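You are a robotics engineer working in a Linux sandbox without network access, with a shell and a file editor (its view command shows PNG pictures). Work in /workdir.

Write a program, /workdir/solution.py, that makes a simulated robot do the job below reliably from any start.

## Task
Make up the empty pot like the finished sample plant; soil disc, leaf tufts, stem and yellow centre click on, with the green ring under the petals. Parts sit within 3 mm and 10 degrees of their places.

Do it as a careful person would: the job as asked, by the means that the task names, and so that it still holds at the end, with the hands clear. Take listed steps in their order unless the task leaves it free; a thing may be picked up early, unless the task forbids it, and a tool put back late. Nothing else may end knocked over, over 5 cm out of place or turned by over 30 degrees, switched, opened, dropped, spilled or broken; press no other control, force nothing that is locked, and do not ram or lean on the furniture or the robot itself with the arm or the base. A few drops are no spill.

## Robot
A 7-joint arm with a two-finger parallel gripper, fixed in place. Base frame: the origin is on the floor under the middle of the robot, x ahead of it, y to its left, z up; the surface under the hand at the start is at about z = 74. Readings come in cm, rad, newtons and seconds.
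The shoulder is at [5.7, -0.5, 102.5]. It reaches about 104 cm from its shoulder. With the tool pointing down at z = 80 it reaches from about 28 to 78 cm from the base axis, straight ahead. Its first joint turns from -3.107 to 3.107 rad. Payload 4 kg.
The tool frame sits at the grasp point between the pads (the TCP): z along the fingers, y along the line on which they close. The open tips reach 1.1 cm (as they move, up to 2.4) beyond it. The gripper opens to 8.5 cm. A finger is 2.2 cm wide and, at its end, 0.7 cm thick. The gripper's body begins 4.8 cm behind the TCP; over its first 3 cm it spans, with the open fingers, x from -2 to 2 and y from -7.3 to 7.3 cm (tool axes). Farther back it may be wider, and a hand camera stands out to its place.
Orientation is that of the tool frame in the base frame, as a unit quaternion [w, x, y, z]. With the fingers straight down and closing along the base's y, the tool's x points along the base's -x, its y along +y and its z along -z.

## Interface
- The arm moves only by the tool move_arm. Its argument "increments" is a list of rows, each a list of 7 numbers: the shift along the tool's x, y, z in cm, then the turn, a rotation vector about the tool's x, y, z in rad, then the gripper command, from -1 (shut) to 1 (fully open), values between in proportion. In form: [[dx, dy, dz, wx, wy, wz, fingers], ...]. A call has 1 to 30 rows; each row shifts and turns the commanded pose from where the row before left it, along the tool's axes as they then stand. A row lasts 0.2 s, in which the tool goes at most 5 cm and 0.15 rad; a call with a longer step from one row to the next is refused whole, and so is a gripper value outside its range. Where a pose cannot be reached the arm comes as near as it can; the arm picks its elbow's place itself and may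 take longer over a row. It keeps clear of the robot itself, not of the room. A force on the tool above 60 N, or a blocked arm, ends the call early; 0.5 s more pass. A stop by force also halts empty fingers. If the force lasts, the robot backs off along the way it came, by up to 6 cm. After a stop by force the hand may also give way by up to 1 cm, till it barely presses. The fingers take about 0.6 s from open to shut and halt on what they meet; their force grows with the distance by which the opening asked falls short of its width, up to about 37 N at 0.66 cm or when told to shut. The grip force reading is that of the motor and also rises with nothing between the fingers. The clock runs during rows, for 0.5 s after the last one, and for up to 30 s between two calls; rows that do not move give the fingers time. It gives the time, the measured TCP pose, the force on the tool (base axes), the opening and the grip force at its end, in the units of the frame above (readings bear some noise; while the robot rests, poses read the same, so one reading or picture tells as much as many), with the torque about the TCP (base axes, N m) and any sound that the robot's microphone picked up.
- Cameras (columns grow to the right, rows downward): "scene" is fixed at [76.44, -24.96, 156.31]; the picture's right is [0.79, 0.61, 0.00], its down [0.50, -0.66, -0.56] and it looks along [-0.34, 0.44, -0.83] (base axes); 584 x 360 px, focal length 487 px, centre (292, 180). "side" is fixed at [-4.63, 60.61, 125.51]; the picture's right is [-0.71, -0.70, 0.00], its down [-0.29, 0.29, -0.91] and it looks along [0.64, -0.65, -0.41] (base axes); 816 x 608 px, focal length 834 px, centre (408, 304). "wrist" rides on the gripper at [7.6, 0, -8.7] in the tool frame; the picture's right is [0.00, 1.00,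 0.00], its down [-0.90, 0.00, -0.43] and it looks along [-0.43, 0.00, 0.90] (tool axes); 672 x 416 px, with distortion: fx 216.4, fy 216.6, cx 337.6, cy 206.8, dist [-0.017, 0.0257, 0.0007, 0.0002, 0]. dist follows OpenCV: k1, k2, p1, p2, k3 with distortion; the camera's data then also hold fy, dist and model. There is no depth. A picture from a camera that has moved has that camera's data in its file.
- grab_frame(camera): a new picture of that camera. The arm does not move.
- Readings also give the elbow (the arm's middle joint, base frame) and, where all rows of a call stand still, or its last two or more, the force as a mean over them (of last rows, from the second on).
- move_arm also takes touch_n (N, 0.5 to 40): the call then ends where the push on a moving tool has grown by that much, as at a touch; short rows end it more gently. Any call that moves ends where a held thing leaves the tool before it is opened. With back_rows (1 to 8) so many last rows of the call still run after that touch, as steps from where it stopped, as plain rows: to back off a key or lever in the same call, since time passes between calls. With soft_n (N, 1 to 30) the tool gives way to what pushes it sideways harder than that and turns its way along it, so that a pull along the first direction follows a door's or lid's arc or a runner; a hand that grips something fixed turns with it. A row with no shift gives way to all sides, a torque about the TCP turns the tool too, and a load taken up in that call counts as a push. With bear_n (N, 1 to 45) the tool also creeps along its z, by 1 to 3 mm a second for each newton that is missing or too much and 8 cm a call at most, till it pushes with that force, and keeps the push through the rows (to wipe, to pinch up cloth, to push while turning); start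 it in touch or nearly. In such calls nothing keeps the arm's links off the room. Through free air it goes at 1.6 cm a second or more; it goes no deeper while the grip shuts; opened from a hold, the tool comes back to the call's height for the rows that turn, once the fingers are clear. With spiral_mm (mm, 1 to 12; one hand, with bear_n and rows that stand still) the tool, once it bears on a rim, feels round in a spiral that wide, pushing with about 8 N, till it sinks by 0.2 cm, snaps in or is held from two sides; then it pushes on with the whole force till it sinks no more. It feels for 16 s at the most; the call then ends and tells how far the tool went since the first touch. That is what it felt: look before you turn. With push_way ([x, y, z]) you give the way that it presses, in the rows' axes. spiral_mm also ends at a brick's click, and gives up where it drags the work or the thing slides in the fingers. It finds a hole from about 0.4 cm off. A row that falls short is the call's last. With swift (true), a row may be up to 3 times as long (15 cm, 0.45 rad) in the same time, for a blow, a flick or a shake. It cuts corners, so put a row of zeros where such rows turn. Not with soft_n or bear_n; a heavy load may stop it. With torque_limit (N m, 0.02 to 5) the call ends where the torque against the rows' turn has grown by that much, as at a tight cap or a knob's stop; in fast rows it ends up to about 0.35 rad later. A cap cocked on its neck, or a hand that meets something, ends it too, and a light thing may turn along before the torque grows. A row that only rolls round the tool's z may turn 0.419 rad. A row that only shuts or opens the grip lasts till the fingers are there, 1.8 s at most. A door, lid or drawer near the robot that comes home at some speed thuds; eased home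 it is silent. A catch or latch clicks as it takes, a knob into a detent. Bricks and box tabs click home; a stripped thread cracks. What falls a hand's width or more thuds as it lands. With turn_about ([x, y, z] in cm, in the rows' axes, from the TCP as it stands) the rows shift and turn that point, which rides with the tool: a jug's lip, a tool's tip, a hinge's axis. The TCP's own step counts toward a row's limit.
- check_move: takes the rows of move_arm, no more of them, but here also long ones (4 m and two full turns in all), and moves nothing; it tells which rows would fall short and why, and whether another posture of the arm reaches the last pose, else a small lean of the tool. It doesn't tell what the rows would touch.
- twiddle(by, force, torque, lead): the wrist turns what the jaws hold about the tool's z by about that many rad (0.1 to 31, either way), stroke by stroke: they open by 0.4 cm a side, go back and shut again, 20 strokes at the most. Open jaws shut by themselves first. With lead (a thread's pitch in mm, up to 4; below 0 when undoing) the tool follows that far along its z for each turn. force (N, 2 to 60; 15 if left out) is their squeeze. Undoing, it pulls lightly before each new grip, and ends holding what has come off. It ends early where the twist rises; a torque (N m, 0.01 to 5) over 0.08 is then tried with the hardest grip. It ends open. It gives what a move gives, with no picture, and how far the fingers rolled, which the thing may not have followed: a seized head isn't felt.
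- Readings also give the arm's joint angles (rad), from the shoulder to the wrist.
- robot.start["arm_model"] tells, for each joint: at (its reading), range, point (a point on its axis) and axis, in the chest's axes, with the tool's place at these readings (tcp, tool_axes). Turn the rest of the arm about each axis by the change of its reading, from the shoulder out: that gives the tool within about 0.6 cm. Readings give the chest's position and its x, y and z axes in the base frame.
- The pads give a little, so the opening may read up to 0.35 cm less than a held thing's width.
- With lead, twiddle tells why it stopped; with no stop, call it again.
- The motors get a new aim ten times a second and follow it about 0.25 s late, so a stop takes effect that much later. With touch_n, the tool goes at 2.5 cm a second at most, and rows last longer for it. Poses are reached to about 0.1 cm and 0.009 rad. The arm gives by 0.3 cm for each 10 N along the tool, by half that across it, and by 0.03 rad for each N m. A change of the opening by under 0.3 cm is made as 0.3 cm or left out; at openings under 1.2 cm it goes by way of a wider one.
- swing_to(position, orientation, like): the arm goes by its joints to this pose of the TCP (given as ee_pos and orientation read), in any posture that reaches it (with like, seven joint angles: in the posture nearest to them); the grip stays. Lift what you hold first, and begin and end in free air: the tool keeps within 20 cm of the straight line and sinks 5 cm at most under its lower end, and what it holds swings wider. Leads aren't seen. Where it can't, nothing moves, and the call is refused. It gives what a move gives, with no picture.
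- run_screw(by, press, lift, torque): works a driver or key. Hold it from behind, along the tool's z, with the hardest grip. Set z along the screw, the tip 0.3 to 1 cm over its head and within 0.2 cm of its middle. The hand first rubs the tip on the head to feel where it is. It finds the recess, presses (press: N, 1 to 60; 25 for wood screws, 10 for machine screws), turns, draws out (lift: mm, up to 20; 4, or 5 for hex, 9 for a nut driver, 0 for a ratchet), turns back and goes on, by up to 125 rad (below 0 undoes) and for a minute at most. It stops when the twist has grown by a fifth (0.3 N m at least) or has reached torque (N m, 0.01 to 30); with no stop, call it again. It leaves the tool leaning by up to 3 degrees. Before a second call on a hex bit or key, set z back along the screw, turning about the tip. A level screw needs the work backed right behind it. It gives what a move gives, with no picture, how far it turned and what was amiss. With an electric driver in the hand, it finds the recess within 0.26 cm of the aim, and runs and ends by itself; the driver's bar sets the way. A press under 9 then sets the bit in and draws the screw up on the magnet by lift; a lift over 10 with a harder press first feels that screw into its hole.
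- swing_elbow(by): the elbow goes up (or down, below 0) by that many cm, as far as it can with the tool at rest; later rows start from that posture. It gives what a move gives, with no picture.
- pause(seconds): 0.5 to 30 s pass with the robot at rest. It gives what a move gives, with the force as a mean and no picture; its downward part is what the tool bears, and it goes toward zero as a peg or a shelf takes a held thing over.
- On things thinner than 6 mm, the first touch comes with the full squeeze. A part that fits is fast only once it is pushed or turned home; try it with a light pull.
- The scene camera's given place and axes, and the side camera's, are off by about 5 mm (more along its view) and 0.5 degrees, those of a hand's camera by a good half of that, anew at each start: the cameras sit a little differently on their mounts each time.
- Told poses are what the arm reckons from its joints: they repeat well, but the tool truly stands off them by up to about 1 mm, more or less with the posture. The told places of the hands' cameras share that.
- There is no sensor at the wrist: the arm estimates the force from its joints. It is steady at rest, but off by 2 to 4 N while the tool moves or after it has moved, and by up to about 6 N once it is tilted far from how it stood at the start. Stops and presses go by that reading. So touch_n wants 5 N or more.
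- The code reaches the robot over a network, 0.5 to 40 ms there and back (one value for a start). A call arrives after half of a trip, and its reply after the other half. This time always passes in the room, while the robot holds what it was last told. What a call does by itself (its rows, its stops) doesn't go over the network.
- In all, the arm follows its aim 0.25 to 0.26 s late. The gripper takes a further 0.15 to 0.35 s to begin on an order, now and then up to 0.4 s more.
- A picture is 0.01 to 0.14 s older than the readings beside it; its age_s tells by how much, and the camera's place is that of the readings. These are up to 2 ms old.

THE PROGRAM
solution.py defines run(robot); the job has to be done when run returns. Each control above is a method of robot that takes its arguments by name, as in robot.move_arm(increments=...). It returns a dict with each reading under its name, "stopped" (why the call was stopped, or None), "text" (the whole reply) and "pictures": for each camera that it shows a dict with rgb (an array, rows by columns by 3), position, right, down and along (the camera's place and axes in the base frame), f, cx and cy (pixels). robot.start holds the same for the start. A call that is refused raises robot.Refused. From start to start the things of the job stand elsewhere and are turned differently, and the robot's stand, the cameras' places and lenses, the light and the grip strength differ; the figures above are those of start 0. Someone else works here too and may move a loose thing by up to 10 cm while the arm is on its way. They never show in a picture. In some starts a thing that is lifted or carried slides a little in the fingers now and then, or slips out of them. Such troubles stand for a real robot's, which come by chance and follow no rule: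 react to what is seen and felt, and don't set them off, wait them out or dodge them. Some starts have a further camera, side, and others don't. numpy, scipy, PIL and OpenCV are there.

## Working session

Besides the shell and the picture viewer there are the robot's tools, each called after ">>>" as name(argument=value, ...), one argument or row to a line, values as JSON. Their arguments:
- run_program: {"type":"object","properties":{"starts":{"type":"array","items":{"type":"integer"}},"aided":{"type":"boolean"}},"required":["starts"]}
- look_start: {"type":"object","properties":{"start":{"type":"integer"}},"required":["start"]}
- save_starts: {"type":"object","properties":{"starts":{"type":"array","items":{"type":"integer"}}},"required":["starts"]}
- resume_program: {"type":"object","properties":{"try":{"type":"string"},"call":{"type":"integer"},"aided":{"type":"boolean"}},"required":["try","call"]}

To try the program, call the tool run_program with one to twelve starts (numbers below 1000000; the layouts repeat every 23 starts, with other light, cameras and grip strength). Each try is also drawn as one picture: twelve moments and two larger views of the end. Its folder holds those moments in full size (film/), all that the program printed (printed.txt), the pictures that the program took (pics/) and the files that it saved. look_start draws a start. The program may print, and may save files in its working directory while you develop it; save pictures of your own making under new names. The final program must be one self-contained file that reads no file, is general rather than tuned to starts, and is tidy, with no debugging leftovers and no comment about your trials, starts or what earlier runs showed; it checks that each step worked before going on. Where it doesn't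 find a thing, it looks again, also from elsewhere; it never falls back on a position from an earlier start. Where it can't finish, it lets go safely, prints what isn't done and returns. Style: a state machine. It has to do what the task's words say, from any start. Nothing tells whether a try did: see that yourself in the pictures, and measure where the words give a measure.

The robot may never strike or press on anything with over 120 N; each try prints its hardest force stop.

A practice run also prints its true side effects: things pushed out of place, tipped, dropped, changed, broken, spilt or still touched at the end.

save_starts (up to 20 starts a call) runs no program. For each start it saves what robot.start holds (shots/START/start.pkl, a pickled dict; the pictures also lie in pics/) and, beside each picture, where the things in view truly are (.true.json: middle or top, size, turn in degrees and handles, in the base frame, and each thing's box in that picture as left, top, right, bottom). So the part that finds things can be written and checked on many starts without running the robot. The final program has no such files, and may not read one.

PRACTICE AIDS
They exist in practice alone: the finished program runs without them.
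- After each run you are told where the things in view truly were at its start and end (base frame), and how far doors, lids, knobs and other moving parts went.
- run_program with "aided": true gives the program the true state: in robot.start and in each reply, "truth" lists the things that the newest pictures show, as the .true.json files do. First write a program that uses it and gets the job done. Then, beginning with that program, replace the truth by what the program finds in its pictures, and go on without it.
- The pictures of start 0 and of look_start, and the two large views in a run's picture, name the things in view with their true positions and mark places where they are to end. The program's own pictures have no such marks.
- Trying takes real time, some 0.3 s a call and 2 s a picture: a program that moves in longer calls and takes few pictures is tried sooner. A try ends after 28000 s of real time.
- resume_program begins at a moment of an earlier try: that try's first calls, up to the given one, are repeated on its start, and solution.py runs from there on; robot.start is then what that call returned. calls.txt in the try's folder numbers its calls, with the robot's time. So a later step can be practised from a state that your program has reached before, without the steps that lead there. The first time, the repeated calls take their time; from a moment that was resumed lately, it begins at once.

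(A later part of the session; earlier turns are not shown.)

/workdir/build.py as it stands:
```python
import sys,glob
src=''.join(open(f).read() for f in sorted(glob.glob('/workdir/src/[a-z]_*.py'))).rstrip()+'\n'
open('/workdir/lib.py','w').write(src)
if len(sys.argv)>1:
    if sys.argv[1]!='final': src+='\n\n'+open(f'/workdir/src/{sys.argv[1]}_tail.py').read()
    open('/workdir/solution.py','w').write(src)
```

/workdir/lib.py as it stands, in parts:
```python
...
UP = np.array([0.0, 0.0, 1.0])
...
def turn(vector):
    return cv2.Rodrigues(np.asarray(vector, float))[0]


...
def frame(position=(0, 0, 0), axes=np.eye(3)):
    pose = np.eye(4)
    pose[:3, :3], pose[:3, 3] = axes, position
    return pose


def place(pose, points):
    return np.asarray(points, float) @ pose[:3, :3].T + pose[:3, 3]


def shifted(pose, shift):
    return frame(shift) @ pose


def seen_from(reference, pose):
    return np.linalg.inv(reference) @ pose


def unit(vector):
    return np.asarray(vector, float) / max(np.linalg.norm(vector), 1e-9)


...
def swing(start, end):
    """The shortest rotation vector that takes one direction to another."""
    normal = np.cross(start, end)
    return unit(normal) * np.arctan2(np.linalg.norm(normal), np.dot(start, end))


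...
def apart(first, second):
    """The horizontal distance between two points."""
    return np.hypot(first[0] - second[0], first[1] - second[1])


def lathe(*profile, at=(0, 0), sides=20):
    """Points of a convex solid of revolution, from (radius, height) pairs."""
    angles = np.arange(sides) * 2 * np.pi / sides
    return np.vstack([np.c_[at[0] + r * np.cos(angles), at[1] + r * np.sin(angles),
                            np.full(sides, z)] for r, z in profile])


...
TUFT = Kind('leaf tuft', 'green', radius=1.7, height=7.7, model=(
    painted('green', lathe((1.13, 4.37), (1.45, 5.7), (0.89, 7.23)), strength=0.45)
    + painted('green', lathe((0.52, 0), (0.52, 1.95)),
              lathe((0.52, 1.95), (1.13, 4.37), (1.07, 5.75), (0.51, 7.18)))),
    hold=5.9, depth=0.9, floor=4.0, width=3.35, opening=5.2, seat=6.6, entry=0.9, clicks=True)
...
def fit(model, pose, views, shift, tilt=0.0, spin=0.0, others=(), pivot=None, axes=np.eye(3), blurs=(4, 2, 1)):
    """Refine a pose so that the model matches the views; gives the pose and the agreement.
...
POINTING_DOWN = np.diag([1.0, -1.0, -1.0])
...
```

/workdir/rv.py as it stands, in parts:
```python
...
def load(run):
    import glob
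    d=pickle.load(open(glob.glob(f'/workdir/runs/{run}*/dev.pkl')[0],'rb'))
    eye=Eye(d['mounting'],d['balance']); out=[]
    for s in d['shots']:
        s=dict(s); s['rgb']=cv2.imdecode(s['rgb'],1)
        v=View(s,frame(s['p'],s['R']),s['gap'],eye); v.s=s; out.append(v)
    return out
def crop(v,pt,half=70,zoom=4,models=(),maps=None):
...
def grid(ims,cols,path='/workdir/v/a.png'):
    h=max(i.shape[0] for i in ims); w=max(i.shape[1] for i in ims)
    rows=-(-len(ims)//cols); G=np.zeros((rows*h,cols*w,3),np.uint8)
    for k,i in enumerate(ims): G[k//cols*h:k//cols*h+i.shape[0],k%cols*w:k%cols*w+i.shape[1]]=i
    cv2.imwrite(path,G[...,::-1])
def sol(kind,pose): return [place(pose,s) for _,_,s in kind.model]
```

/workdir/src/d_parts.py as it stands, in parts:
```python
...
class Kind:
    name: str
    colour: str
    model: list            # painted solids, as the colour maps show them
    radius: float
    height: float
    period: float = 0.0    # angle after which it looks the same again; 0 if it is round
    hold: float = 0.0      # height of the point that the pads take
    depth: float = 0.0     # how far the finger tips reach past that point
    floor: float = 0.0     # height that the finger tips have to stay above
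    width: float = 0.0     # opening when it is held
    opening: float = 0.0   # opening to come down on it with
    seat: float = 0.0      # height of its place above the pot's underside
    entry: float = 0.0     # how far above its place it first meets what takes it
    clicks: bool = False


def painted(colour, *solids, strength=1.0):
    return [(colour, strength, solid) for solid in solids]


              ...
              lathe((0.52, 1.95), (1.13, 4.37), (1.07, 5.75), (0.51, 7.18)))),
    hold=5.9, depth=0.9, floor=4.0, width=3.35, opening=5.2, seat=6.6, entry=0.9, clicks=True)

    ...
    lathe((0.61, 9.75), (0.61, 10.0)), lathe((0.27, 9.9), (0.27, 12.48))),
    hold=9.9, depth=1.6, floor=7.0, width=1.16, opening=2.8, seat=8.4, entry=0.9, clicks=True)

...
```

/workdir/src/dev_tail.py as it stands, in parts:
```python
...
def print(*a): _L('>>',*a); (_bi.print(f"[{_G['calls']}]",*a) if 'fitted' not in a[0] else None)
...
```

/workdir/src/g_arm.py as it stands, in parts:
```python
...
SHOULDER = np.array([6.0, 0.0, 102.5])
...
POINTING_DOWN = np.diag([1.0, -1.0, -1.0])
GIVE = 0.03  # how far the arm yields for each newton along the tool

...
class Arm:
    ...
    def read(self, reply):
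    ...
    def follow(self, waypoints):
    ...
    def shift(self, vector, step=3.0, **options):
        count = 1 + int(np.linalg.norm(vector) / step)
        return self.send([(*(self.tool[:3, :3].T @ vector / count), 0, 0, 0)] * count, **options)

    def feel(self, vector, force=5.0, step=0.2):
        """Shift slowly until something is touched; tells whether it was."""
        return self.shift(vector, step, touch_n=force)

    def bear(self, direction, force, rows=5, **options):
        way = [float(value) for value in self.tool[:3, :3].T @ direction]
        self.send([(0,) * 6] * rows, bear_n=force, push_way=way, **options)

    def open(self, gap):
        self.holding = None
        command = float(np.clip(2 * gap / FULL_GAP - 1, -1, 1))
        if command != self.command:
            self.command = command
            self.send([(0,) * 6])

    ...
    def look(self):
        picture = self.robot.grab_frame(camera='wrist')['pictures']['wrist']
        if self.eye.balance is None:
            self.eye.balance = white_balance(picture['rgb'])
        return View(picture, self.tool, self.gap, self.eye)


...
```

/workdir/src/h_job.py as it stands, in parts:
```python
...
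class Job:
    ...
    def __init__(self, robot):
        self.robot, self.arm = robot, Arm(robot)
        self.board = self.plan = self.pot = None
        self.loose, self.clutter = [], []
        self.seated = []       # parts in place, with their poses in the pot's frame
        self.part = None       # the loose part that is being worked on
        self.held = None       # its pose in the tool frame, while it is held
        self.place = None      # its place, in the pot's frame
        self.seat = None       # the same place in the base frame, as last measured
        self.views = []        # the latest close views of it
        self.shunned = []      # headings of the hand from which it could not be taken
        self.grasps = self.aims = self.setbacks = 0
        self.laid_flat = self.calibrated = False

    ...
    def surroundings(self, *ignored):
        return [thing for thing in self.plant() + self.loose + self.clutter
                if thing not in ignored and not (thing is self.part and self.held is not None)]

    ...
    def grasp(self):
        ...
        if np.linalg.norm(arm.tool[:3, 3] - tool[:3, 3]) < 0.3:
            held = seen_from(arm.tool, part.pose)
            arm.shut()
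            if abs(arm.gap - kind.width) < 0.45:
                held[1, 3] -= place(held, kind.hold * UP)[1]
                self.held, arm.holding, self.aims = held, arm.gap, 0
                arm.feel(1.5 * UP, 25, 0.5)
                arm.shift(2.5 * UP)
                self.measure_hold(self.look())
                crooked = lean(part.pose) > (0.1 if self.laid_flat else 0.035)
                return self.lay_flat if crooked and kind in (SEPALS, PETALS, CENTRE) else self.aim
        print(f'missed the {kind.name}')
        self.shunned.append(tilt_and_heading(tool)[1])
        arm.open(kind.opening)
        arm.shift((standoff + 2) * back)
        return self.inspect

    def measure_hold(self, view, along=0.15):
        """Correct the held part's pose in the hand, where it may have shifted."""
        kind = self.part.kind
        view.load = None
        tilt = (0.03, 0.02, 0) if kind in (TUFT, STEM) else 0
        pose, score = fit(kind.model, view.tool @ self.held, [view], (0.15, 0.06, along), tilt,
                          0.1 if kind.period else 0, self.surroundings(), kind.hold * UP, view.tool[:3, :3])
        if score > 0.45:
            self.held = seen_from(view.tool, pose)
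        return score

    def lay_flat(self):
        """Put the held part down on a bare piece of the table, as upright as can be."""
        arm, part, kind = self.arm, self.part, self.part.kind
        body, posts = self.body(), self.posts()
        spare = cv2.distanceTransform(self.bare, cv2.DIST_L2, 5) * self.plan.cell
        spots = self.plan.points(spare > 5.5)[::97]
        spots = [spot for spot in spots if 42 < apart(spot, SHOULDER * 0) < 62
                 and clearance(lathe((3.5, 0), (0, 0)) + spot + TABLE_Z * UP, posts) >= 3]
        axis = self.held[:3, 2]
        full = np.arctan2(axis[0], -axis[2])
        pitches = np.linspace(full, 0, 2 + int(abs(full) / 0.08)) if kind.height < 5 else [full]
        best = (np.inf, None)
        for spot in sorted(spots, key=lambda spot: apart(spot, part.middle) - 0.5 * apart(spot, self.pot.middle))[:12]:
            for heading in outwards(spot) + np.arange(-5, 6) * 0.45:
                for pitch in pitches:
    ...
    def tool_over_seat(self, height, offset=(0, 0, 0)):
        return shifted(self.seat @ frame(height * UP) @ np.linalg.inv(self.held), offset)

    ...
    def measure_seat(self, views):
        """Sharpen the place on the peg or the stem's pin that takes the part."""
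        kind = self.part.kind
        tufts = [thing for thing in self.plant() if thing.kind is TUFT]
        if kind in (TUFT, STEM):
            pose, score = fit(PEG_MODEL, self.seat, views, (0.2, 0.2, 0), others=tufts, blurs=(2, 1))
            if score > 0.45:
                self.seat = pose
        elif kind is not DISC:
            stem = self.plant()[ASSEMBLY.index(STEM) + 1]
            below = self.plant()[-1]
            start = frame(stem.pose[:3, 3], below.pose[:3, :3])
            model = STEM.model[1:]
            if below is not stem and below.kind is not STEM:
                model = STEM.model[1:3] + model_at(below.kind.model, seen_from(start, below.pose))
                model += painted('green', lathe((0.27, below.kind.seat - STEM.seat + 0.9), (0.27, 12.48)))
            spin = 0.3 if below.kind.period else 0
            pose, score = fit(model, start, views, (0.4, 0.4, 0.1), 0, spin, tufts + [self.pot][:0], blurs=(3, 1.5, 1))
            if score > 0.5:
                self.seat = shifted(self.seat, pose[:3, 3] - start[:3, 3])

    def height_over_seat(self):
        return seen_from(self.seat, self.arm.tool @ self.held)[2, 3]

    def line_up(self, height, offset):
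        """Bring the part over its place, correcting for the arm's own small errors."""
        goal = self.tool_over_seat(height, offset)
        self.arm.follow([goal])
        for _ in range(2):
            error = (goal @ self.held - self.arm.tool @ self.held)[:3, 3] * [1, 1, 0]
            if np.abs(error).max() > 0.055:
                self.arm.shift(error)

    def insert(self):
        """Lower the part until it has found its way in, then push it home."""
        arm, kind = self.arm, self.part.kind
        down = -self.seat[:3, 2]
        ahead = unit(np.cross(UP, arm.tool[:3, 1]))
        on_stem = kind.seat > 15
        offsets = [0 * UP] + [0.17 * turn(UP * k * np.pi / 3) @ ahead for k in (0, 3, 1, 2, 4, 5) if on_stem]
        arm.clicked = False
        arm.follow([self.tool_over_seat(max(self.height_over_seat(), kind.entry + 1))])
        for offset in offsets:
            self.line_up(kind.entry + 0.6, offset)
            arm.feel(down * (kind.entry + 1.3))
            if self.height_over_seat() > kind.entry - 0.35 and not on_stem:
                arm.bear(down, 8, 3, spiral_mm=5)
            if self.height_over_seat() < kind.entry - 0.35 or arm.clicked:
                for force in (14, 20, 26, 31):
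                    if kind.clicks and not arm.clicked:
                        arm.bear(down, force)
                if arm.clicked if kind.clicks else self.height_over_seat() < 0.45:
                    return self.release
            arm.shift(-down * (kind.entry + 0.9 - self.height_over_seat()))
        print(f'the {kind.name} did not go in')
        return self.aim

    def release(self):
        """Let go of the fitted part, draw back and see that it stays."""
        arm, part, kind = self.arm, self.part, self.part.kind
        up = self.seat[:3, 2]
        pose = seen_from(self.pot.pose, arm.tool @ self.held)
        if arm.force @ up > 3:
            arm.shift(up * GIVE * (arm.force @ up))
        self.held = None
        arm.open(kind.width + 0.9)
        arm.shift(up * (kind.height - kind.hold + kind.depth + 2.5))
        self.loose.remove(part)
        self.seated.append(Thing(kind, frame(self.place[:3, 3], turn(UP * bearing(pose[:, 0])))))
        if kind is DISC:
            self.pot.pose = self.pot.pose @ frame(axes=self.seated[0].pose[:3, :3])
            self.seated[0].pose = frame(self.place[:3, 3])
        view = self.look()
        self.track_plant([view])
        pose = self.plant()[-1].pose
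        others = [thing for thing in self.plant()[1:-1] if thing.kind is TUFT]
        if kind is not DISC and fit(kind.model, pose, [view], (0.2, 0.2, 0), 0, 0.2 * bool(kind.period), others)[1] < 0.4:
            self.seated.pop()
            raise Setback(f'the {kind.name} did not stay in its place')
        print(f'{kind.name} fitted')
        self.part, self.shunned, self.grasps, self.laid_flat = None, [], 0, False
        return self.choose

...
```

View /workdir/v/a.png

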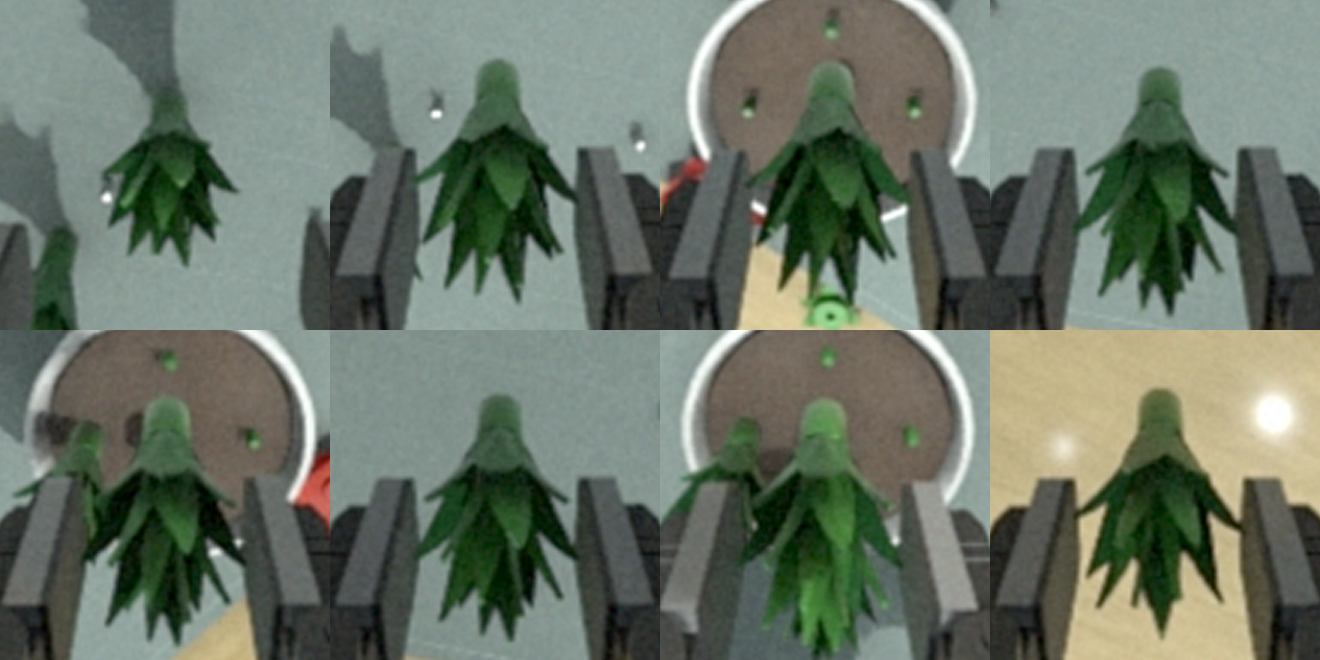

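```bash
cd /workdir && sed -n 260,345p runs/010_start12/log.txt | cut -c1-330 | grep -v "pic " | sed 's/stopped in row.*//' ; grep -c spiral runs/010_start12/log.txt; python3 -c "
from rv import *
V=load('010')
ims=[]
for i in (20,21,34,39):
    v=V[i]; h=frame([0,0,7.4],POINTING_DOWN)
    ims.append(crop(v,place(v.tool,[0,0,5.5]),33,5))
for i in (20,21,34,39):
    v=V[i]; h=frame([0,0,7.4],POINTING_DOWN)
    ims.append(crop(v,place(v.tool,[0,0,5.5]),33,5,[(sol(TUFT,v.tool@h),(255,0,0))],['green']))
grid(ims,4)
"
```

```text
    held [-0.51 -0.06  8.26] [ 0.01  0.02 -1.  ] leaf tuft [62.66 -3.63 90.33] lean 3 h-19 err [ 0.36 -0.33 -1.07] tilt 4
    seat [62.56 -3.72 81.48] vs pot [ 0.05 -0.02  0.  ] pot [64.46 -5.86 78.63] lean 0 h0 err [ 0.06 -0.06  0.03] tilt 0
== insert leaf tuft t=244.8 call=155
   #156 1r  [62.15, -3.49, 94.84] F[-0.1, -1.1, -0.2] g3.39 q7=2.11 q3=-0.57 rel [-0.03  0.08  5.1 ] 
   #157 2r  [62.26, -3.35, 91.15] F[0.4, -0.6, 0.2] g3.39 q7=2.10 q3=-0.56 rel [ 0.12 -0.08  1.4 ] 
   #158 1r  [62.25, -3.51, 91.17] F[0.4, -1.1, 0.5] g3.39 q7=2.11 q3=-0.56 rel [-0.01  0.03  1.42] 
   #159 12r {'touch_n': 5.0} [62.32, -3.49, 89.67] F[-0.1, -0.2, 0.9] g3.39 q7=2.10 q3=-0.56 rel [-0.03 -0.03 -0.08] 
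   #160 5r {'bear_n': 14} [62.35, -3.49, 89.66] F[-3.4, -0.5, 14.6] g3.39 q7=2.10 q3=-0.55 rel [-0.08 -0.03 -0.09] mean force: [-2.89, -0.47, 11.92]
   #161 5r {'bear_n': 20} [62.44, -3.55, 89.64] F[-3.2, -1.2, 20.1] g3.39 q7=2.10 q3=-0.55 rel [-0.23 -0.07 -0.1 ] mean force: [-3.29, -0.91, 18.67]
   #162 5r {'bear_n': 26} [62.52, -3.58, 89.65] F[-2.4, -1.4, 25.3] g3.39 q7=2.09 q3=-0.55 rel [-0.33 -0.14 -0.09] mean force: [-3.03, -1.37, 24.33]
   #163 5r {'bear_n': 31} [62.98, -3.11, 89.36] F[4.3, 3.5, 28.8] g3.36 q7=2.09 q3=-0.56 rel [-0.35 -0.99 -0.38] mean force: [1.57, 0.97, 27.47]
   #164 1r  [62.39, -3.38, 89.48] F[2.2, -0.6, 0.4] g3.36 q7=2.10 q3=-0.56 rel [-0.01 -0.16 -0.27] 
>> the leaf tuft did not go in
== aim leaf tuft t=257.3 call=164
   #165 10r  [62.14, -3.58, 94.67] F[-0.2, -0.7, 0.6] g3.36 q7=2.11 q3=-0.57  
      fit n=18 v=1 score 0.86 moved [-0.01  0.02  0.  ] rot [0.   0.   0.86]
      fit n=1 v=1 score 0.67 moved [ 0.01 -0.01  0.  ] rot [0. 0. 0.]
      fit n=3 v=1 score 0.87 moved [-0.74 -0.61  0.23] rot [-5.17  5.91  0.11]
    held [-0.47 -1.02  8.01] [ 0.01  0.15 -0.99] leaf tuft [62.12 -4.1  90.45] lean 8 h40 err [ 0.32 -0.4  -1.15] tilt 8
    seat [62.48 -3.72 81.48] vs pot [ 0.01 -0.01  0.  ] pot [64.45 -5.84 78.63] lean 0 h0 err [ 0.15 -0.04  0.03] tilt 0
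== insert leaf tuft t=259.9 call=166
   #167 2r  [62.06, -3.54, 94.71] F[0.0, -1.4, 0.5] g3.36 q7=2.18 q3=-0.63 rel [ 0.02 -0.01  5.15] 
   #168 2r  [62.11, -3.54, 91.08] F[-0.5, -1.7, -0.4] g3.36 q7=2.17 q3=-0.61 rel [-0.02 -0.04  1.52] 
   #169 12r {'touch_n': 5.0} [62.05, -3.54, 89.38] F[-0.3, -0.8, 1.8] g3.36 q7=2.16 q3=-0.61 rel [ 0.04  0.   -0.18] 
   #170 5r {'bear_n': 14} [62.1, -3.55, 89.37] F[-3.0, -1.1, 13.8] g3.36 q7=2.16 q3=-0.61 rel [-0.04 -0.03 -0.19] mean force: [-2.75, -1.19, 11.74]
   #171 5r {'bear_n': 20} [62.28, -3.59, 89.34] F[-2.0, -1.4, 20.5] g3.36 q7=2.16 q3=-0.60 rel [-0.24 -0.17 -0.21] mean force: [-2.54, -1.5, 18.39]
   #172 5r {'bear_n': 26} [62.42, -3.54, 89.31] F[-1.4, -1.2, 25.2] g3.33 q7=2.16 q3=-0.60 rel [-0.32 -0.34 -0.24] mean force: [-1.58, -1.19, 24.08]
   #173 5r {'bear_n': 31} [62.53, -3.57, 89.27] F[-1.9, -1.3, 30.3] g3.33 q7=2.15 q3=-0.60 rel [-0.47 -0.44 -0.28] mean force: [-1.89, -1.04, 29.39]
   #174 1r  [62.08, -3.56, 89.21] F[0.8, -1.0, -0.1] g3.33 q7=2.16 q3=-0.61 rel [-0.   -0.03 -0.35] 
>> the leaf tuft did not go in
== aim leaf tuft t=271.8 call=174
   #175 8r  [62.1, -3.58, 94.55] F[0.2, -1.4, 0.8] g3.33 q7=2.17 q3=-0.63  
      fit n=18 v=1 score 0.89 moved [-0.04 -0.01  0.  ] rot [0.   0.   0.13]
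      fit n=1 v=1 score 0.70 moved [0.05 0.   0.  ] rot [0. 0. 0.]
      fit n=3 v=1 score 0.80 moved [-0.75  0.07  0.43] rot [0.02 7.26 0.81]
    held [ 0.09 -1.45  7.51] [-0.07  0.24 -0.97] leaf tuft [62.26 -3.65 90.72] lean 7 h0 err [ 0.36 -0.25 -0.88] tilt 8
    seat [62.48 -3.72 81.48] vs pot [0.05 0.   0.  ] pot [64.41 -5.85 78.63] lean 0 h0 err [ 0.01 -0.05  0.03] tilt 0
== insert leaf tuft t=274.0 call=176
   #177 1r  [61.79, -3.59, 94.5] F[-0.3, -0.9, 0.3] g3.33 q7=2.12 q3=-0.72 rel [0.04 0.01 5.39] 
   #178 2r  [61.89, -3.73, 90.55] F[0.1, -0.9, 0.7] g3.33 q7=2.10 q3=-0.69 rel [-0.05  0.01  1.44] 
   #179 12r {'touch_n': 5.0} [61.91, -3.71, 89.26] F[0.5, -0.7, 0.4] g3.33 q7=2.09 q3=-0.68 rel [-0.05 -0.02  0.15] 
   #180 5r {'bear_n': 14} [61.92, -3.69, 89.25] F[-4.0, -0.9, 15.0] g3.33 q7=2.09 q3=-0.68 rel [-0.06 -0.03  0.14] mean force: [-3.29, -0.85, 12.13]
   #181 5r {'bear_n': 20} [62.0, -3.73, 89.24] F[-5.0, -1.1, 19.7] g3.33 q7=2.09 q3=-0.68 rel [-0.17 -0.08  0.13] mean force: [-5.02, -1.12, 18.92]
   #182 5r {'bear_n': 26} [62.21, -3.82, 89.2] F[-5.0, -2.1, 25.8] g3.36 q7=2.09 q3=-0.67 rel [-0.44 -0.22  0.1 ] mean force: [-5.1, -1.8, 24.12]
   #183 5r {'bear_n': 31} [62.35, -3.89, 89.17] F[-3.8, -1.8, 30.5] g3.36 q7=2.09 q3=-0.67 rel [-0.62 -0.31  0.08] mean force: [-4.37, -2.07, 29.42]
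   #184 1r  [62.15, -3.82, 89.18] F[1.8, -0.5, 4.2] g3.36 q7=2.08 q3=-0.68 rel [-0.4  -0.19  0.08] 
>> the leaf tuft did not go in
== aim leaf tuft t=285.4 call=184
    held [ 0.09 -1.45  7.51] [-0.07  0.24 -0.97] leaf tuft [62.84 -3.89 85.41] lean 1 h-179 err [ 0.54 -0.29 -0.89] tilt 6
    seat [62.48 -3.72 81.48] vs pot [0.05 0.   0.  ] pot [64.41 -5.85 78.63] lean 0 h0 err [ 0.01 -0.05  0.03] tilt 0
== lay_flat leaf tuft t=285.4 call=184
   #185 26r  [39.67, 22.68, 84.26] F[1.2, -0.6, -0.1] g3.36 q7=-0.14 q3=-0.25  
   #186 14r {'touch_n': 5} [39.69, 22.75, 81.39] F[1.4, -1.8, -0.6] g3.36 q7=-0.15 q3=-0.24  
   #187 1r  [39.68, 22.75, 81.58] F[1.6, -1.6, -0.6] g3.36 q7=-0.15 q3=-0.24  
   #188 1r  [39.69, 22.76, 81.58] F[1.8, -1.5, -0.4] g5.14 q7=-0.15 q3=-0.24  mean force: [1.77, -1.46, -0.51]
   #189 2r  [39.67, 22.7, 86.38] F[1.7, -0.3, 0.2] g5.14 q7=-0.13 q3=-0.26  
== inspect leaf tuft t=297.5 call=189
   #190 8r  [33.33, 26.64, 87.71] F[1.0, -0.8, 0.6] g5.14 q7=-0.39 q3=-0.26  mean force: [0.74, -0.74, 0.32]
   #192 11r  [39.33, 16.2, 87.7] F[-0.1, -1.0, 0.0] g5.14 q7=-0.06 q3=-0.23  mean force: [0.04, -1.05, 0.17]
    leaf tuft [38.45 23.43 75.19] lean 78 h-112 err [ 0.05  0.23 -0.01] tilt 79
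== grasp leaf tuft t=302.6 call=193
   #194 27r  [37.54, 21.03, 80.39] F[-0.1, -1.4, 0.4] g5.14 q7=-1.16 q3=-0.89  
      fit n=3 v=1 score 0.80 moved [ 0.13 -0.22  0.  ] rot [0. 0. 0.]
   #196 1r  [37.55, 20.88, 80.4] F[-0.1, -0.9, -0.1] g5.14 q7=-1.14 q3=-0.84  
   #197 9r {'touch_n': 7} [37.64, 20.8, 76.78] F[-1.5, -1.1, 0.4] g5.14 q7=-1.22 q3=-0.92  
   #198 1r  [37.63, 20.8, 76.8] F[-1.1, -1.6, 0.3] g3.39 q7=-1.22 q3=-0.92  mean force: [-1.22, -1.33, 0.41]
   #199 1r  [37.63, 20.8, 76.8] F[-0.9, -1.4, 0.3] g3.39 q7=-1.22 q3=-0.92  mean force: [-1.07, -1.43, 0.35]
   #200 4r {'touch_n': 25} [37.61, 20.73, 78.38] F[-0.2, -0.7, -0.7] g3.39 q7=-1.19 q3=-0.90  
   #201 1r  [37.6, 20.65, 80.83] F[-0.5, -2.2, -1.5] g3.39 q7=-1.12 q3=-0.81  
      fit n=3 v=1 score 0.72 moved [ 0.48  0.79 -0.16] rot [ 0.63 -0.55 -0.13]
    held [-5.4  -0.15  5.48] [ 0.79  0.01 -0.61] leaf tuft [39.05 23.82 79.02] lean 78 h-113 err [ 0.45  0.62 -0.28] tilt 79
== aim leaf tuft t=317.0 call=202
   #203 30r  [58.36, -0.2, 92.53] F[-0.6, -2.0, -0.9] g3.39 q7=1.24 q3=-0.92  
   #204 8r  [62.77, -4.72, 94.01] F[-1.2, -2.7, 0.2] g3.39 q7=1.84 q3=-1.05  
      fit n=18 v=1 score 0.87 moved [ 0.11 -0.08  0.  ] rot [ 0.    0.   -1.86]
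      fit n=1 v=1 score 0.00 moved [0. 0. 0.] rot [0. 0. 0.]
      fit n=3 v=1 score 0.74 moved [ 0.38 -0.39  0.74] rot [-1.42 -1.45 -1.46]
    held [-5.1   0.14  4.66] [ 0.81 -0.01 -0.58] leaf tuft [62.72 -3.99 90.98] lean 2 h141 err [ 0.22 -0.19 -0.22] tilt 0
    seat [62.61 -3.74 81.48] vs pot [0. 0. 0.] pot [64.52 -5.92 78.63] lean 0 h0 err [ 0.12 -0.12  0.03] tilt 0
9
```

View /workdir/v/a.png

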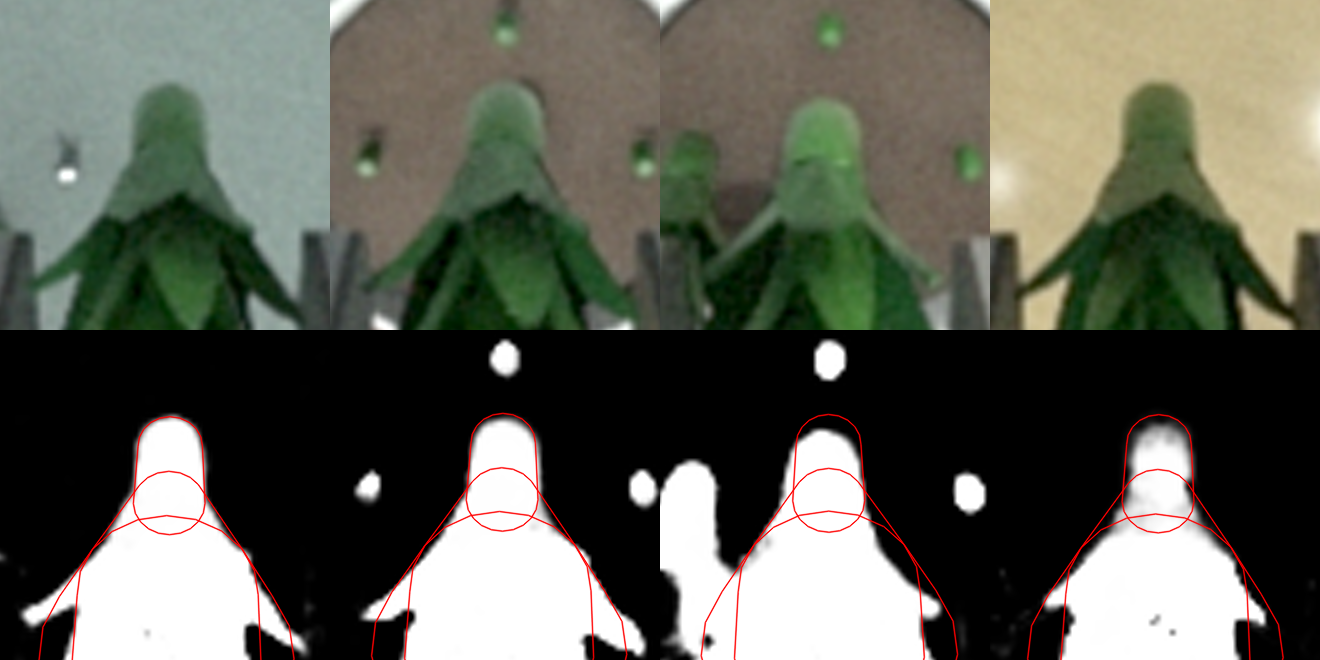

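```bash
cd /workdir && grep -B1 -A1 spiral runs/010_start12/log.txt | cut -c1-420 | sed 's/stopped in row.*//' | head -40
```

```text
   #210 12r {'touch_n': 5.0} [62.67, -4.56, 89.73] F[-3.0, -0.8, 0.1] g3.39 q7=1.87 q3=-1.03 rel [-0.01  0.06  1.38] 
   #211 3r {'bear_n': 8, 'spiral_mm': 5} [62.43, -4.5, 89.01] F[-0.8, -0.7, -0.2] g3.39 q7=1.90 q3=-1.03 rel [0.12 0.17 0.67] mean force: [-3.74, -0.59, 4.59] ; the tool went since the first touch: [-0.31, 0.03, -0.65] ; 
   #212 1r  [62.43, -4.54, 90.1] F[-0.3, -1.4, -1.2] g3.39 q7=1.88 q3=-1.03 rel [0.06 0.18 1.76] 
--
   #217 12r {'touch_n': 5.0} [62.59, -4.53, 89.34] F[-1.4, -2.1, -0.8] g3.39 q7=1.87 q3=-1.00 rel [0.02 0.07 1.15] 
   #218 3r {'bear_n': 8, 'spiral_mm': 5} [62.32, -4.64, 88.51] F[-1.1, -0.8, -0.1] g3.39 q7=1.89 q3=-0.99 rel [-0.16  0.34  0.31] mean force: [-3.62, -1.22, 6.45] ; the tool went since the first touch: [-0.3, -0.12, -0.59] ; 
   #219 5r {'bear_n': 14} [62.33, -4.64, 88.47] F[-4.7, -1.0, 14.5] g3.39 q7=1.89 q3=-0.99 rel [-0.2   0.32  0.26] mean force: [-4.03, -1.0, 12.44]
--
   #230 12r {'touch_n': 5.0} [62.71, -4.59, 89.4] F[-2.3, -0.7, -0.9] g3.39 q7=1.83 q3=-0.96 rel [-0.02  0.12  1.04] 
   #231 3r {'bear_n': 8, 'spiral_mm': 5} [62.25, -4.59, 88.51] F[-0.9, -1.1, 0.9] g3.39 q7=1.88 q3=-0.95 rel [-0.06  0.4   0.13] mean force: [-2.63, -0.49, 7.12] ; the tool went since the first touch: [-0.55, -0.05, -0.63] ; 
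   #232 5r {'bear_n': 14} [62.25, -4.61, 88.42] F[-3.0, -0.9, 14.8] g3.39 q7=1.89 q3=-0.95 rel [-0.15  0.32  0.03] mean force: [-3.11, -0.48, 11.38]
--
   #318 12r {'touch_n': 5.0} [63.2, -3.68, 89.16] F[-1.9, 0.0, 1.7] g3.39 q7=1.85 q3=-0.97 rel [ 0.23 -0.12  1.27] 
   #319 3r {'bear_n': 8, 'spiral_mm': 5} [62.71, -3.56, 88.13] F[-0.6, -2.6, 0.8] g3.39 q7=1.82 q3=-0.95 rel [0.18 0.43 0.22] mean force: [-1.97, -0.44, 7.17] ; the tool went since the first touch: [-0.49, 0.13, -1.02] ; 
   #320 5r {'bear_n': 14} [62.71, -3.56, 88.12] F[-3.6, -2.8, 14.6] g3.39 q7=1.82 q3=-0.95 rel [0.2  0.42 0.21] mean force: [-3.12, -2.87, 12.23]
--
   #331 12r {'touch_n': 5.0} [63.45, -3.54, 89.29] F[-2.0, -0.3, 2.3] g3.39 q7=1.82 q3=-0.95 rel [0.03 0.09 1.43] 
   #332 3r {'bear_n': 8, 'spiral_mm': 5} [62.93, -3.63, 88.64] F[-2.5, -1.4, -0.5] g3.39 q7=1.81 q3=-0.94 rel [-0.07  0.61  0.78] mean force: [-1.63, -0.21, 6.82] ; the tool went since the first touch: [-0.6, -0.11, -0.67] ; 
   #333 1r  [62.96, -3.73, 89.68] F[-1.3, -0.6, -0.9] g3.39 q7=1.81 q3=-0.95 rel [-0.18  0.58  1.82] 
--
   #340 12r {'touch_n': 5.0} [64.11, -3.07, 89.5] F[-0.1, -0.6, 0.9] g3.39 q7=1.80 q3=-0.92 rel [ 0.11 -0.13  1.6 ] 
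   #341 3r {'bear_n': 8, 'spiral_mm': 5} [63.6, -3.0, 88.98] F[-0.4, 0.0, 5.8] g3.39 q7=1.87 q3=-0.92 rel [0.31 0.24 1.09] mean force: [-1.85, 0.46, 7.31] ; the tool went since the first touch: [-0.53, 0.03, -0.49]
   #342 1r  [63.52, -3.18, 89.23] F[0.1, -1.8, -1.3] g3.39 q7=1.86 q3=-0.92 rel [0.1  0.42 1.33] 
--
   #427 12r {'touch_n': 5.0} [64.0, -2.88, 89.04] F[-0.7, -1.1, 0.1] g3.39 q7=1.69 q3=-1.49 rel [0.05 0.05 0.78] 
   #428 3r {'bear_n': 8, 'spiral_mm': 5} [63.8, -3.21, 88.88] F[-3.3, 2.8, 6.6] g3.39 q7=1.73 q3=-1.46 rel [-0.26  0.26  0.62] mean force: [-1.99, 0.83, 7.58] ; the tool went since the first touch: [-0.19, -0.34, -0.1]
   #429 1r  [63.91, -3.47, 89.64] F[-1.8, -1.7, -0.5] g3.39 q7=1.73 q3=-1.46 rel [-0.55  0.21  1.38] 
--
   #435 12r {'touch_n': 5.0} [63.81, -2.86, 89.13] F[-1.3, -1.6, 0.4] g3.39 q7=1.71 q3=-1.44 rel [ 0.04 -0.12  1.16] 
   #436 3r {'bear_n': 8, 'spiral_mm': 5} [64.27, -2.75, 89.03] F[-5.9, 1.5, 9.0] g3.39 q7=1.75 q3=-1.40 rel [-0.02 -0.62  1.05] mean force: [-2.25, 0.32, 7.84] ; the tool went since the first touch: [0.45, 0.11, -0.07]
   #437 1r  [64.35, -2.78, 89.26] F[-0.3, 1.4, -0.3] g3.39 q7=1.75 q3=-1.40 rel [-0.07 -0.68  1.28] 
--
   #444 12r {'touch_n': 5.0} [63.86, -2.34, 89.05] F[0.9, -0.7, 0.5] g3.39 q7=1.63 q3=-1.38 rel [-0.05  0.01  1.34] 
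   #445 3r {'bear_n': 8, 'spiral_mm': 5} [64.12, -1.68, 88.66] F[-6.0, -2.1, 7.8] g3.39 q7=1.64 q3=-1.34 rel [ 0.47 -0.46  0.95] mean force: [-1.73, -0.15, 7.15] ; the tool went since the first touch: [0.25, 0.65, -0.36]
   #446 1r  [64.25, -1.6, 89.02] F[0.4, -2.0, -0.4] g3.39 q7=1.64 q3=-1.34 rel [ 0.57 -0.61  1.31] 
```

```bash
cd /workdir && python3 - <<'EOF'
import re
p='src/h_job.py'; s=open(p).read()
old=s[s.index("    def measure_hold(self"):s.index("    def lay_flat(self)")]
new='''    def measure_hold(self, view):
        """Correct the held part's pose in the hand; one view cannot tell how low it hangs."""
        kind, others = self.part.kind, self.surroundings()
        view.load = None
        pose = view.tool @ self.held
        ahead = unit(np.cross(view.tool[:3, 1], pose[:3, 2]))
        axes = np.array([ahead, np.cross(pose[:3, 2], ahead), pose[:3, 2]]).T
        if kind.foot:
            tilted, score = fit(kind.model, pose, [view], (0.1, 0, 0), (0.1, 0.1, 0), 0, others, kind.hold * UP, axes)
            if score > 0.5 and np.linalg.norm(swing(tilted[:3, 2], pose[:3, 2])) > 0.07:
                pose = tilted
        model = kind.foot if kind.foot and self.held[2, 2] < -0.85 else kind.model
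        pose, score = fit(model, pose, [view], (0.3, 0.3, 0), 0, 0.1 * bool(kind.period), others, axes=axes)
        if score > 0.45:
            self.held = seen_from(view.tool, pose)

'''
s=s.replace(old,new)
s=s.replace("                self.measure_hold(self.look())\n","")
old=s[s.index("    def line_up(self"):s.index("    def release(self)")]
new='''    def line_up(self, height, offset):
        """Bring the part over its place, correcting for the arm's own small errors."""
        goal = self.tool_over_seat(height, offset)
        self.arm.follow([goal])
        for _ in range(2):
            error = (goal @ self.held - self.arm.tool @ self.held)[:3, 3]
            if np.max(np.abs(error) / [0.055, 0.055, 0.3]) > 1:
                self.arm.shift(error)

    def hang_lower(self, drop):
        """Take the part to be this much lower in the hand, at the same spot in the picture."""
        sight = self.held[:3, 3] - CAMERA_AT
        self.held = shifted(self.held, sight * drop / max(-sight @ self.held[:3, 2], 5))

    def insert(self):
        """Lower the part until it has found its way in, then push it home."""
        arm, kind = self.arm, self.part.kind
        down = -self.seat[:3, 2]
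        ahead = unit(np.cross(UP, arm.tool[:3, 1]))
        on_stem = kind.seat > 15
        offsets = [0 * UP] + [0.17 * turn(UP * k * np.pi / 3) @ ahead for k in (0, 3, 1, 2, 4, 5) if on_stem]
        arm.clicked, corrected = False, False
        arm.follow([self.tool_over_seat(max(self.height_over_seat(), kind.entry + 1))])
        while offsets:
            self.line_up(kind.entry + 0.7, offsets[0])
            arm.feel(down * (kind.entry + 1.4))
            early = self.height_over_seat() - kind.entry
            if early > 0.3 and not corrected:
                corrected = True
                self.hang_lower(early)
            else:
                offsets.pop(0)
                if early > -0.35 and not on_stem:
                    arm.bear(down, 18, 3, spiral_mm=5)
                for force in (14, 20, 26, 31):
                    if kind.clicks and not arm.clicked and self.height_over_seat() < kind.entry - 0.35:
                        arm.bear(down, force)
                arm.ease()
                if arm.clicked if kind.clicks else self.height_over_seat() < 0.6:
                    return self.release
            arm.shift(-down * (kind.entry + 0.9 - self.height_over_seat()))
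        print(f'the {kind.name} did not go in')
        return self.aim

'''
s=s.replace(old,new)
s=s.replace('''        if arm.force @ up > 3:
            arm.shift(up * GIVE * (arm.force @ up))
''','')
s=s.replace("tufts + [self.pot][:0]","tufts").replace("apart(spot, SHOULDER * 0)","np.hypot(*spot[:2])")
s=s.replace("self.board = self.plan = self.pot = None","self.board = self.plan = self.bare = self.pot = None")
open(p,'w').write(s)
p='src/g_arm.py'; s=open(p).read()
s=s.replace("GIVE = 0.03  # how far the arm yields for each newton along the tool","CAMERA_AT = np.array([7.6, 0.0, -8.7])\nGIVE = 0.065  # how far the arm's aim lies beyond the tool for each newton that it pushes with")
s=s.replace('''    def open(self, gap):''','''    def ease(self):
        """Take back a downward push."""
        if self.force[2] > 5:
            self.shift(GIVE * self.force[2] * UP)

    def open(self, gap):''')
open(p,'w').write(s)
p='src/d_parts.py'; s=open(p).read()
s=s.replace("    clicks: bool = False\n","    clicks: bool = False\n    foot: list = None      # for a tall part, a model in which only its lower end counts\n")
s=s.replace("    hold=5.9, depth=0.9,","    foot=(painted('green', lathe((0.54, 0), (0.54, 1.95)))\n          + painted(None, lathe((0.9, 2.6), (1.9, 5.9), (0.9, 7.7)))),\n    hold=5.9, depth=0.9,")
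s=s.replace("    hold=9.9, depth=1.6,","    foot=painted('green', lathe((0.57, 0), (0.57, 1.74)), lathe((0.35, 1), (0.35, 5)))\n    + painted(None, lathe((0.7, 4.5), (0.7, 12.7))),\n    hold=9.9, depth=1.6,")
open(p,'w').write(s)
EOF
python3 build.py dev; python3 -c "
from rv import *
V=load('010')
for i in (21,22,28,34,40):
    v=V[i]; t=min([t for t in v.s['truth'] if t['name']=='leaf tuft'],key=lambda t:np.linalg.norm(t['centre']-v.tool[:3,3]))
    h=frame([0,0,7.35],POINTING_DOWN)
    for m in (TUFT.foot,TUFT.model):
        p,s=fit(m,v.tool@h,[v],(0.3,0.3,0),axes=v.tool[:3,:3]); print(i,seen_from(v.tool,p)[:3,3],round(s,2),end=' | ')
    print(place(np.linalg.inv(v.tool),t['centre']),t['tilt'])
"
```

```text
21 [-0.11  0.03  7.35] 0.86 | 21 [-0.04  0.02  7.35] 0.76 | [-0.04  0.04  3.46] 2
22 [-0.51 -0.08  7.35] 0.85 | 22 [-0.25  0.01  7.35] 0.72 | [-0.16 -0.02  3.42] 3
28 [-0.25 -0.03  7.35] 0.8 | 28 [-0.11 -0.11  7.35] 0.78 | [-0.19  0.1   3.34] 1
34 [-0.28 -0.08  7.35] 0.86 | 34 [-0.36 -0.12  7.35] 0.77 | [-0.08  0.07  3.42] 1
40 [-0.15 -0.05  7.35] 0.84 | 40 [-0.17  0.01  7.35] 0.75 | [ 0.09 -0.06  3.37] 4
```

>>> run_program(
  starts=[12],
  aided=true,
)

```text
start 12: the program ran to its end; ended at 447 s after 304 calls; force stops 0; side effects: none; picture: runs/011_start12/film.png
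truly, at the start (base frame, cm): empty flower pot middle [64.4, -6.0, 78.6], turned -90.0 degrees; sepal ring middle [51.5, -15.9, 74.5], turned 103.0 degrees; petal ring middle [54.4, -6.6, 75.7], turned -62.0 degrees; soil disc middle [55.1, 8.0, 76.6], turned 69.0 degrees; leaf tuft middle [66.4, 12.1, 78.7], turned 116.0 degrees; leaf tuft middle [72.2, 9.8, 78.7], turned -20.0 degrees; leaf tuft middle [66.5, 23.5, 78.7], turned 117.0 degrees; leaf tuft middle [43.2, 18.0, 77.8], turned 48.0 degrees; flower stem middle [67.9, -16.5, 81.2], turned -90.0 degrees; flower centre middle [75.5, -13.1, 75.8], turned 103.0 degrees; tennis ball middle [61.4, -37.0, 78.6], turned 90.0 degrees; plant kit board middle [68.9, -6.0, 74.8], turned -90.0 degrees; blue odds dish middle [61.4, -37.0, 76.0], turned -90.0 degrees
truly, at the end (base frame, cm): empty flower pot middle [64.5, -6.0, 78.6], turned -90.0 degrees; sepal ring middle [64.5, -6.1, 93.8], turned 94.0 degrees; petal ring middle [64.5, -6.0, 95.1], turned 134.0 degrees; soil disc middle [64.5, -6.0, 82.4], turned 84.0 degrees; leaf tuft middle [66.4, -8.3, 85.4], turned 50.0 degrees; leaf tuft middle [66.8, -4.2, 85.4], turned 3.0 degrees; leaf tuft middle [62.7, -3.7, 85.4], turned -129.0 degrees; leaf tuft middle [62.2, -7.9, 85.4], turned -123.0 degrees; flower stem middle [64.5, -6.0, 89.6], turned -66.0 degrees; flower centre middle [64.5, -6.0, 96.1], turned 74.0 degrees
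[244] missed the yellow centre
[304] the plant is made up
clock 446.6 calls 304 cpu 38
```

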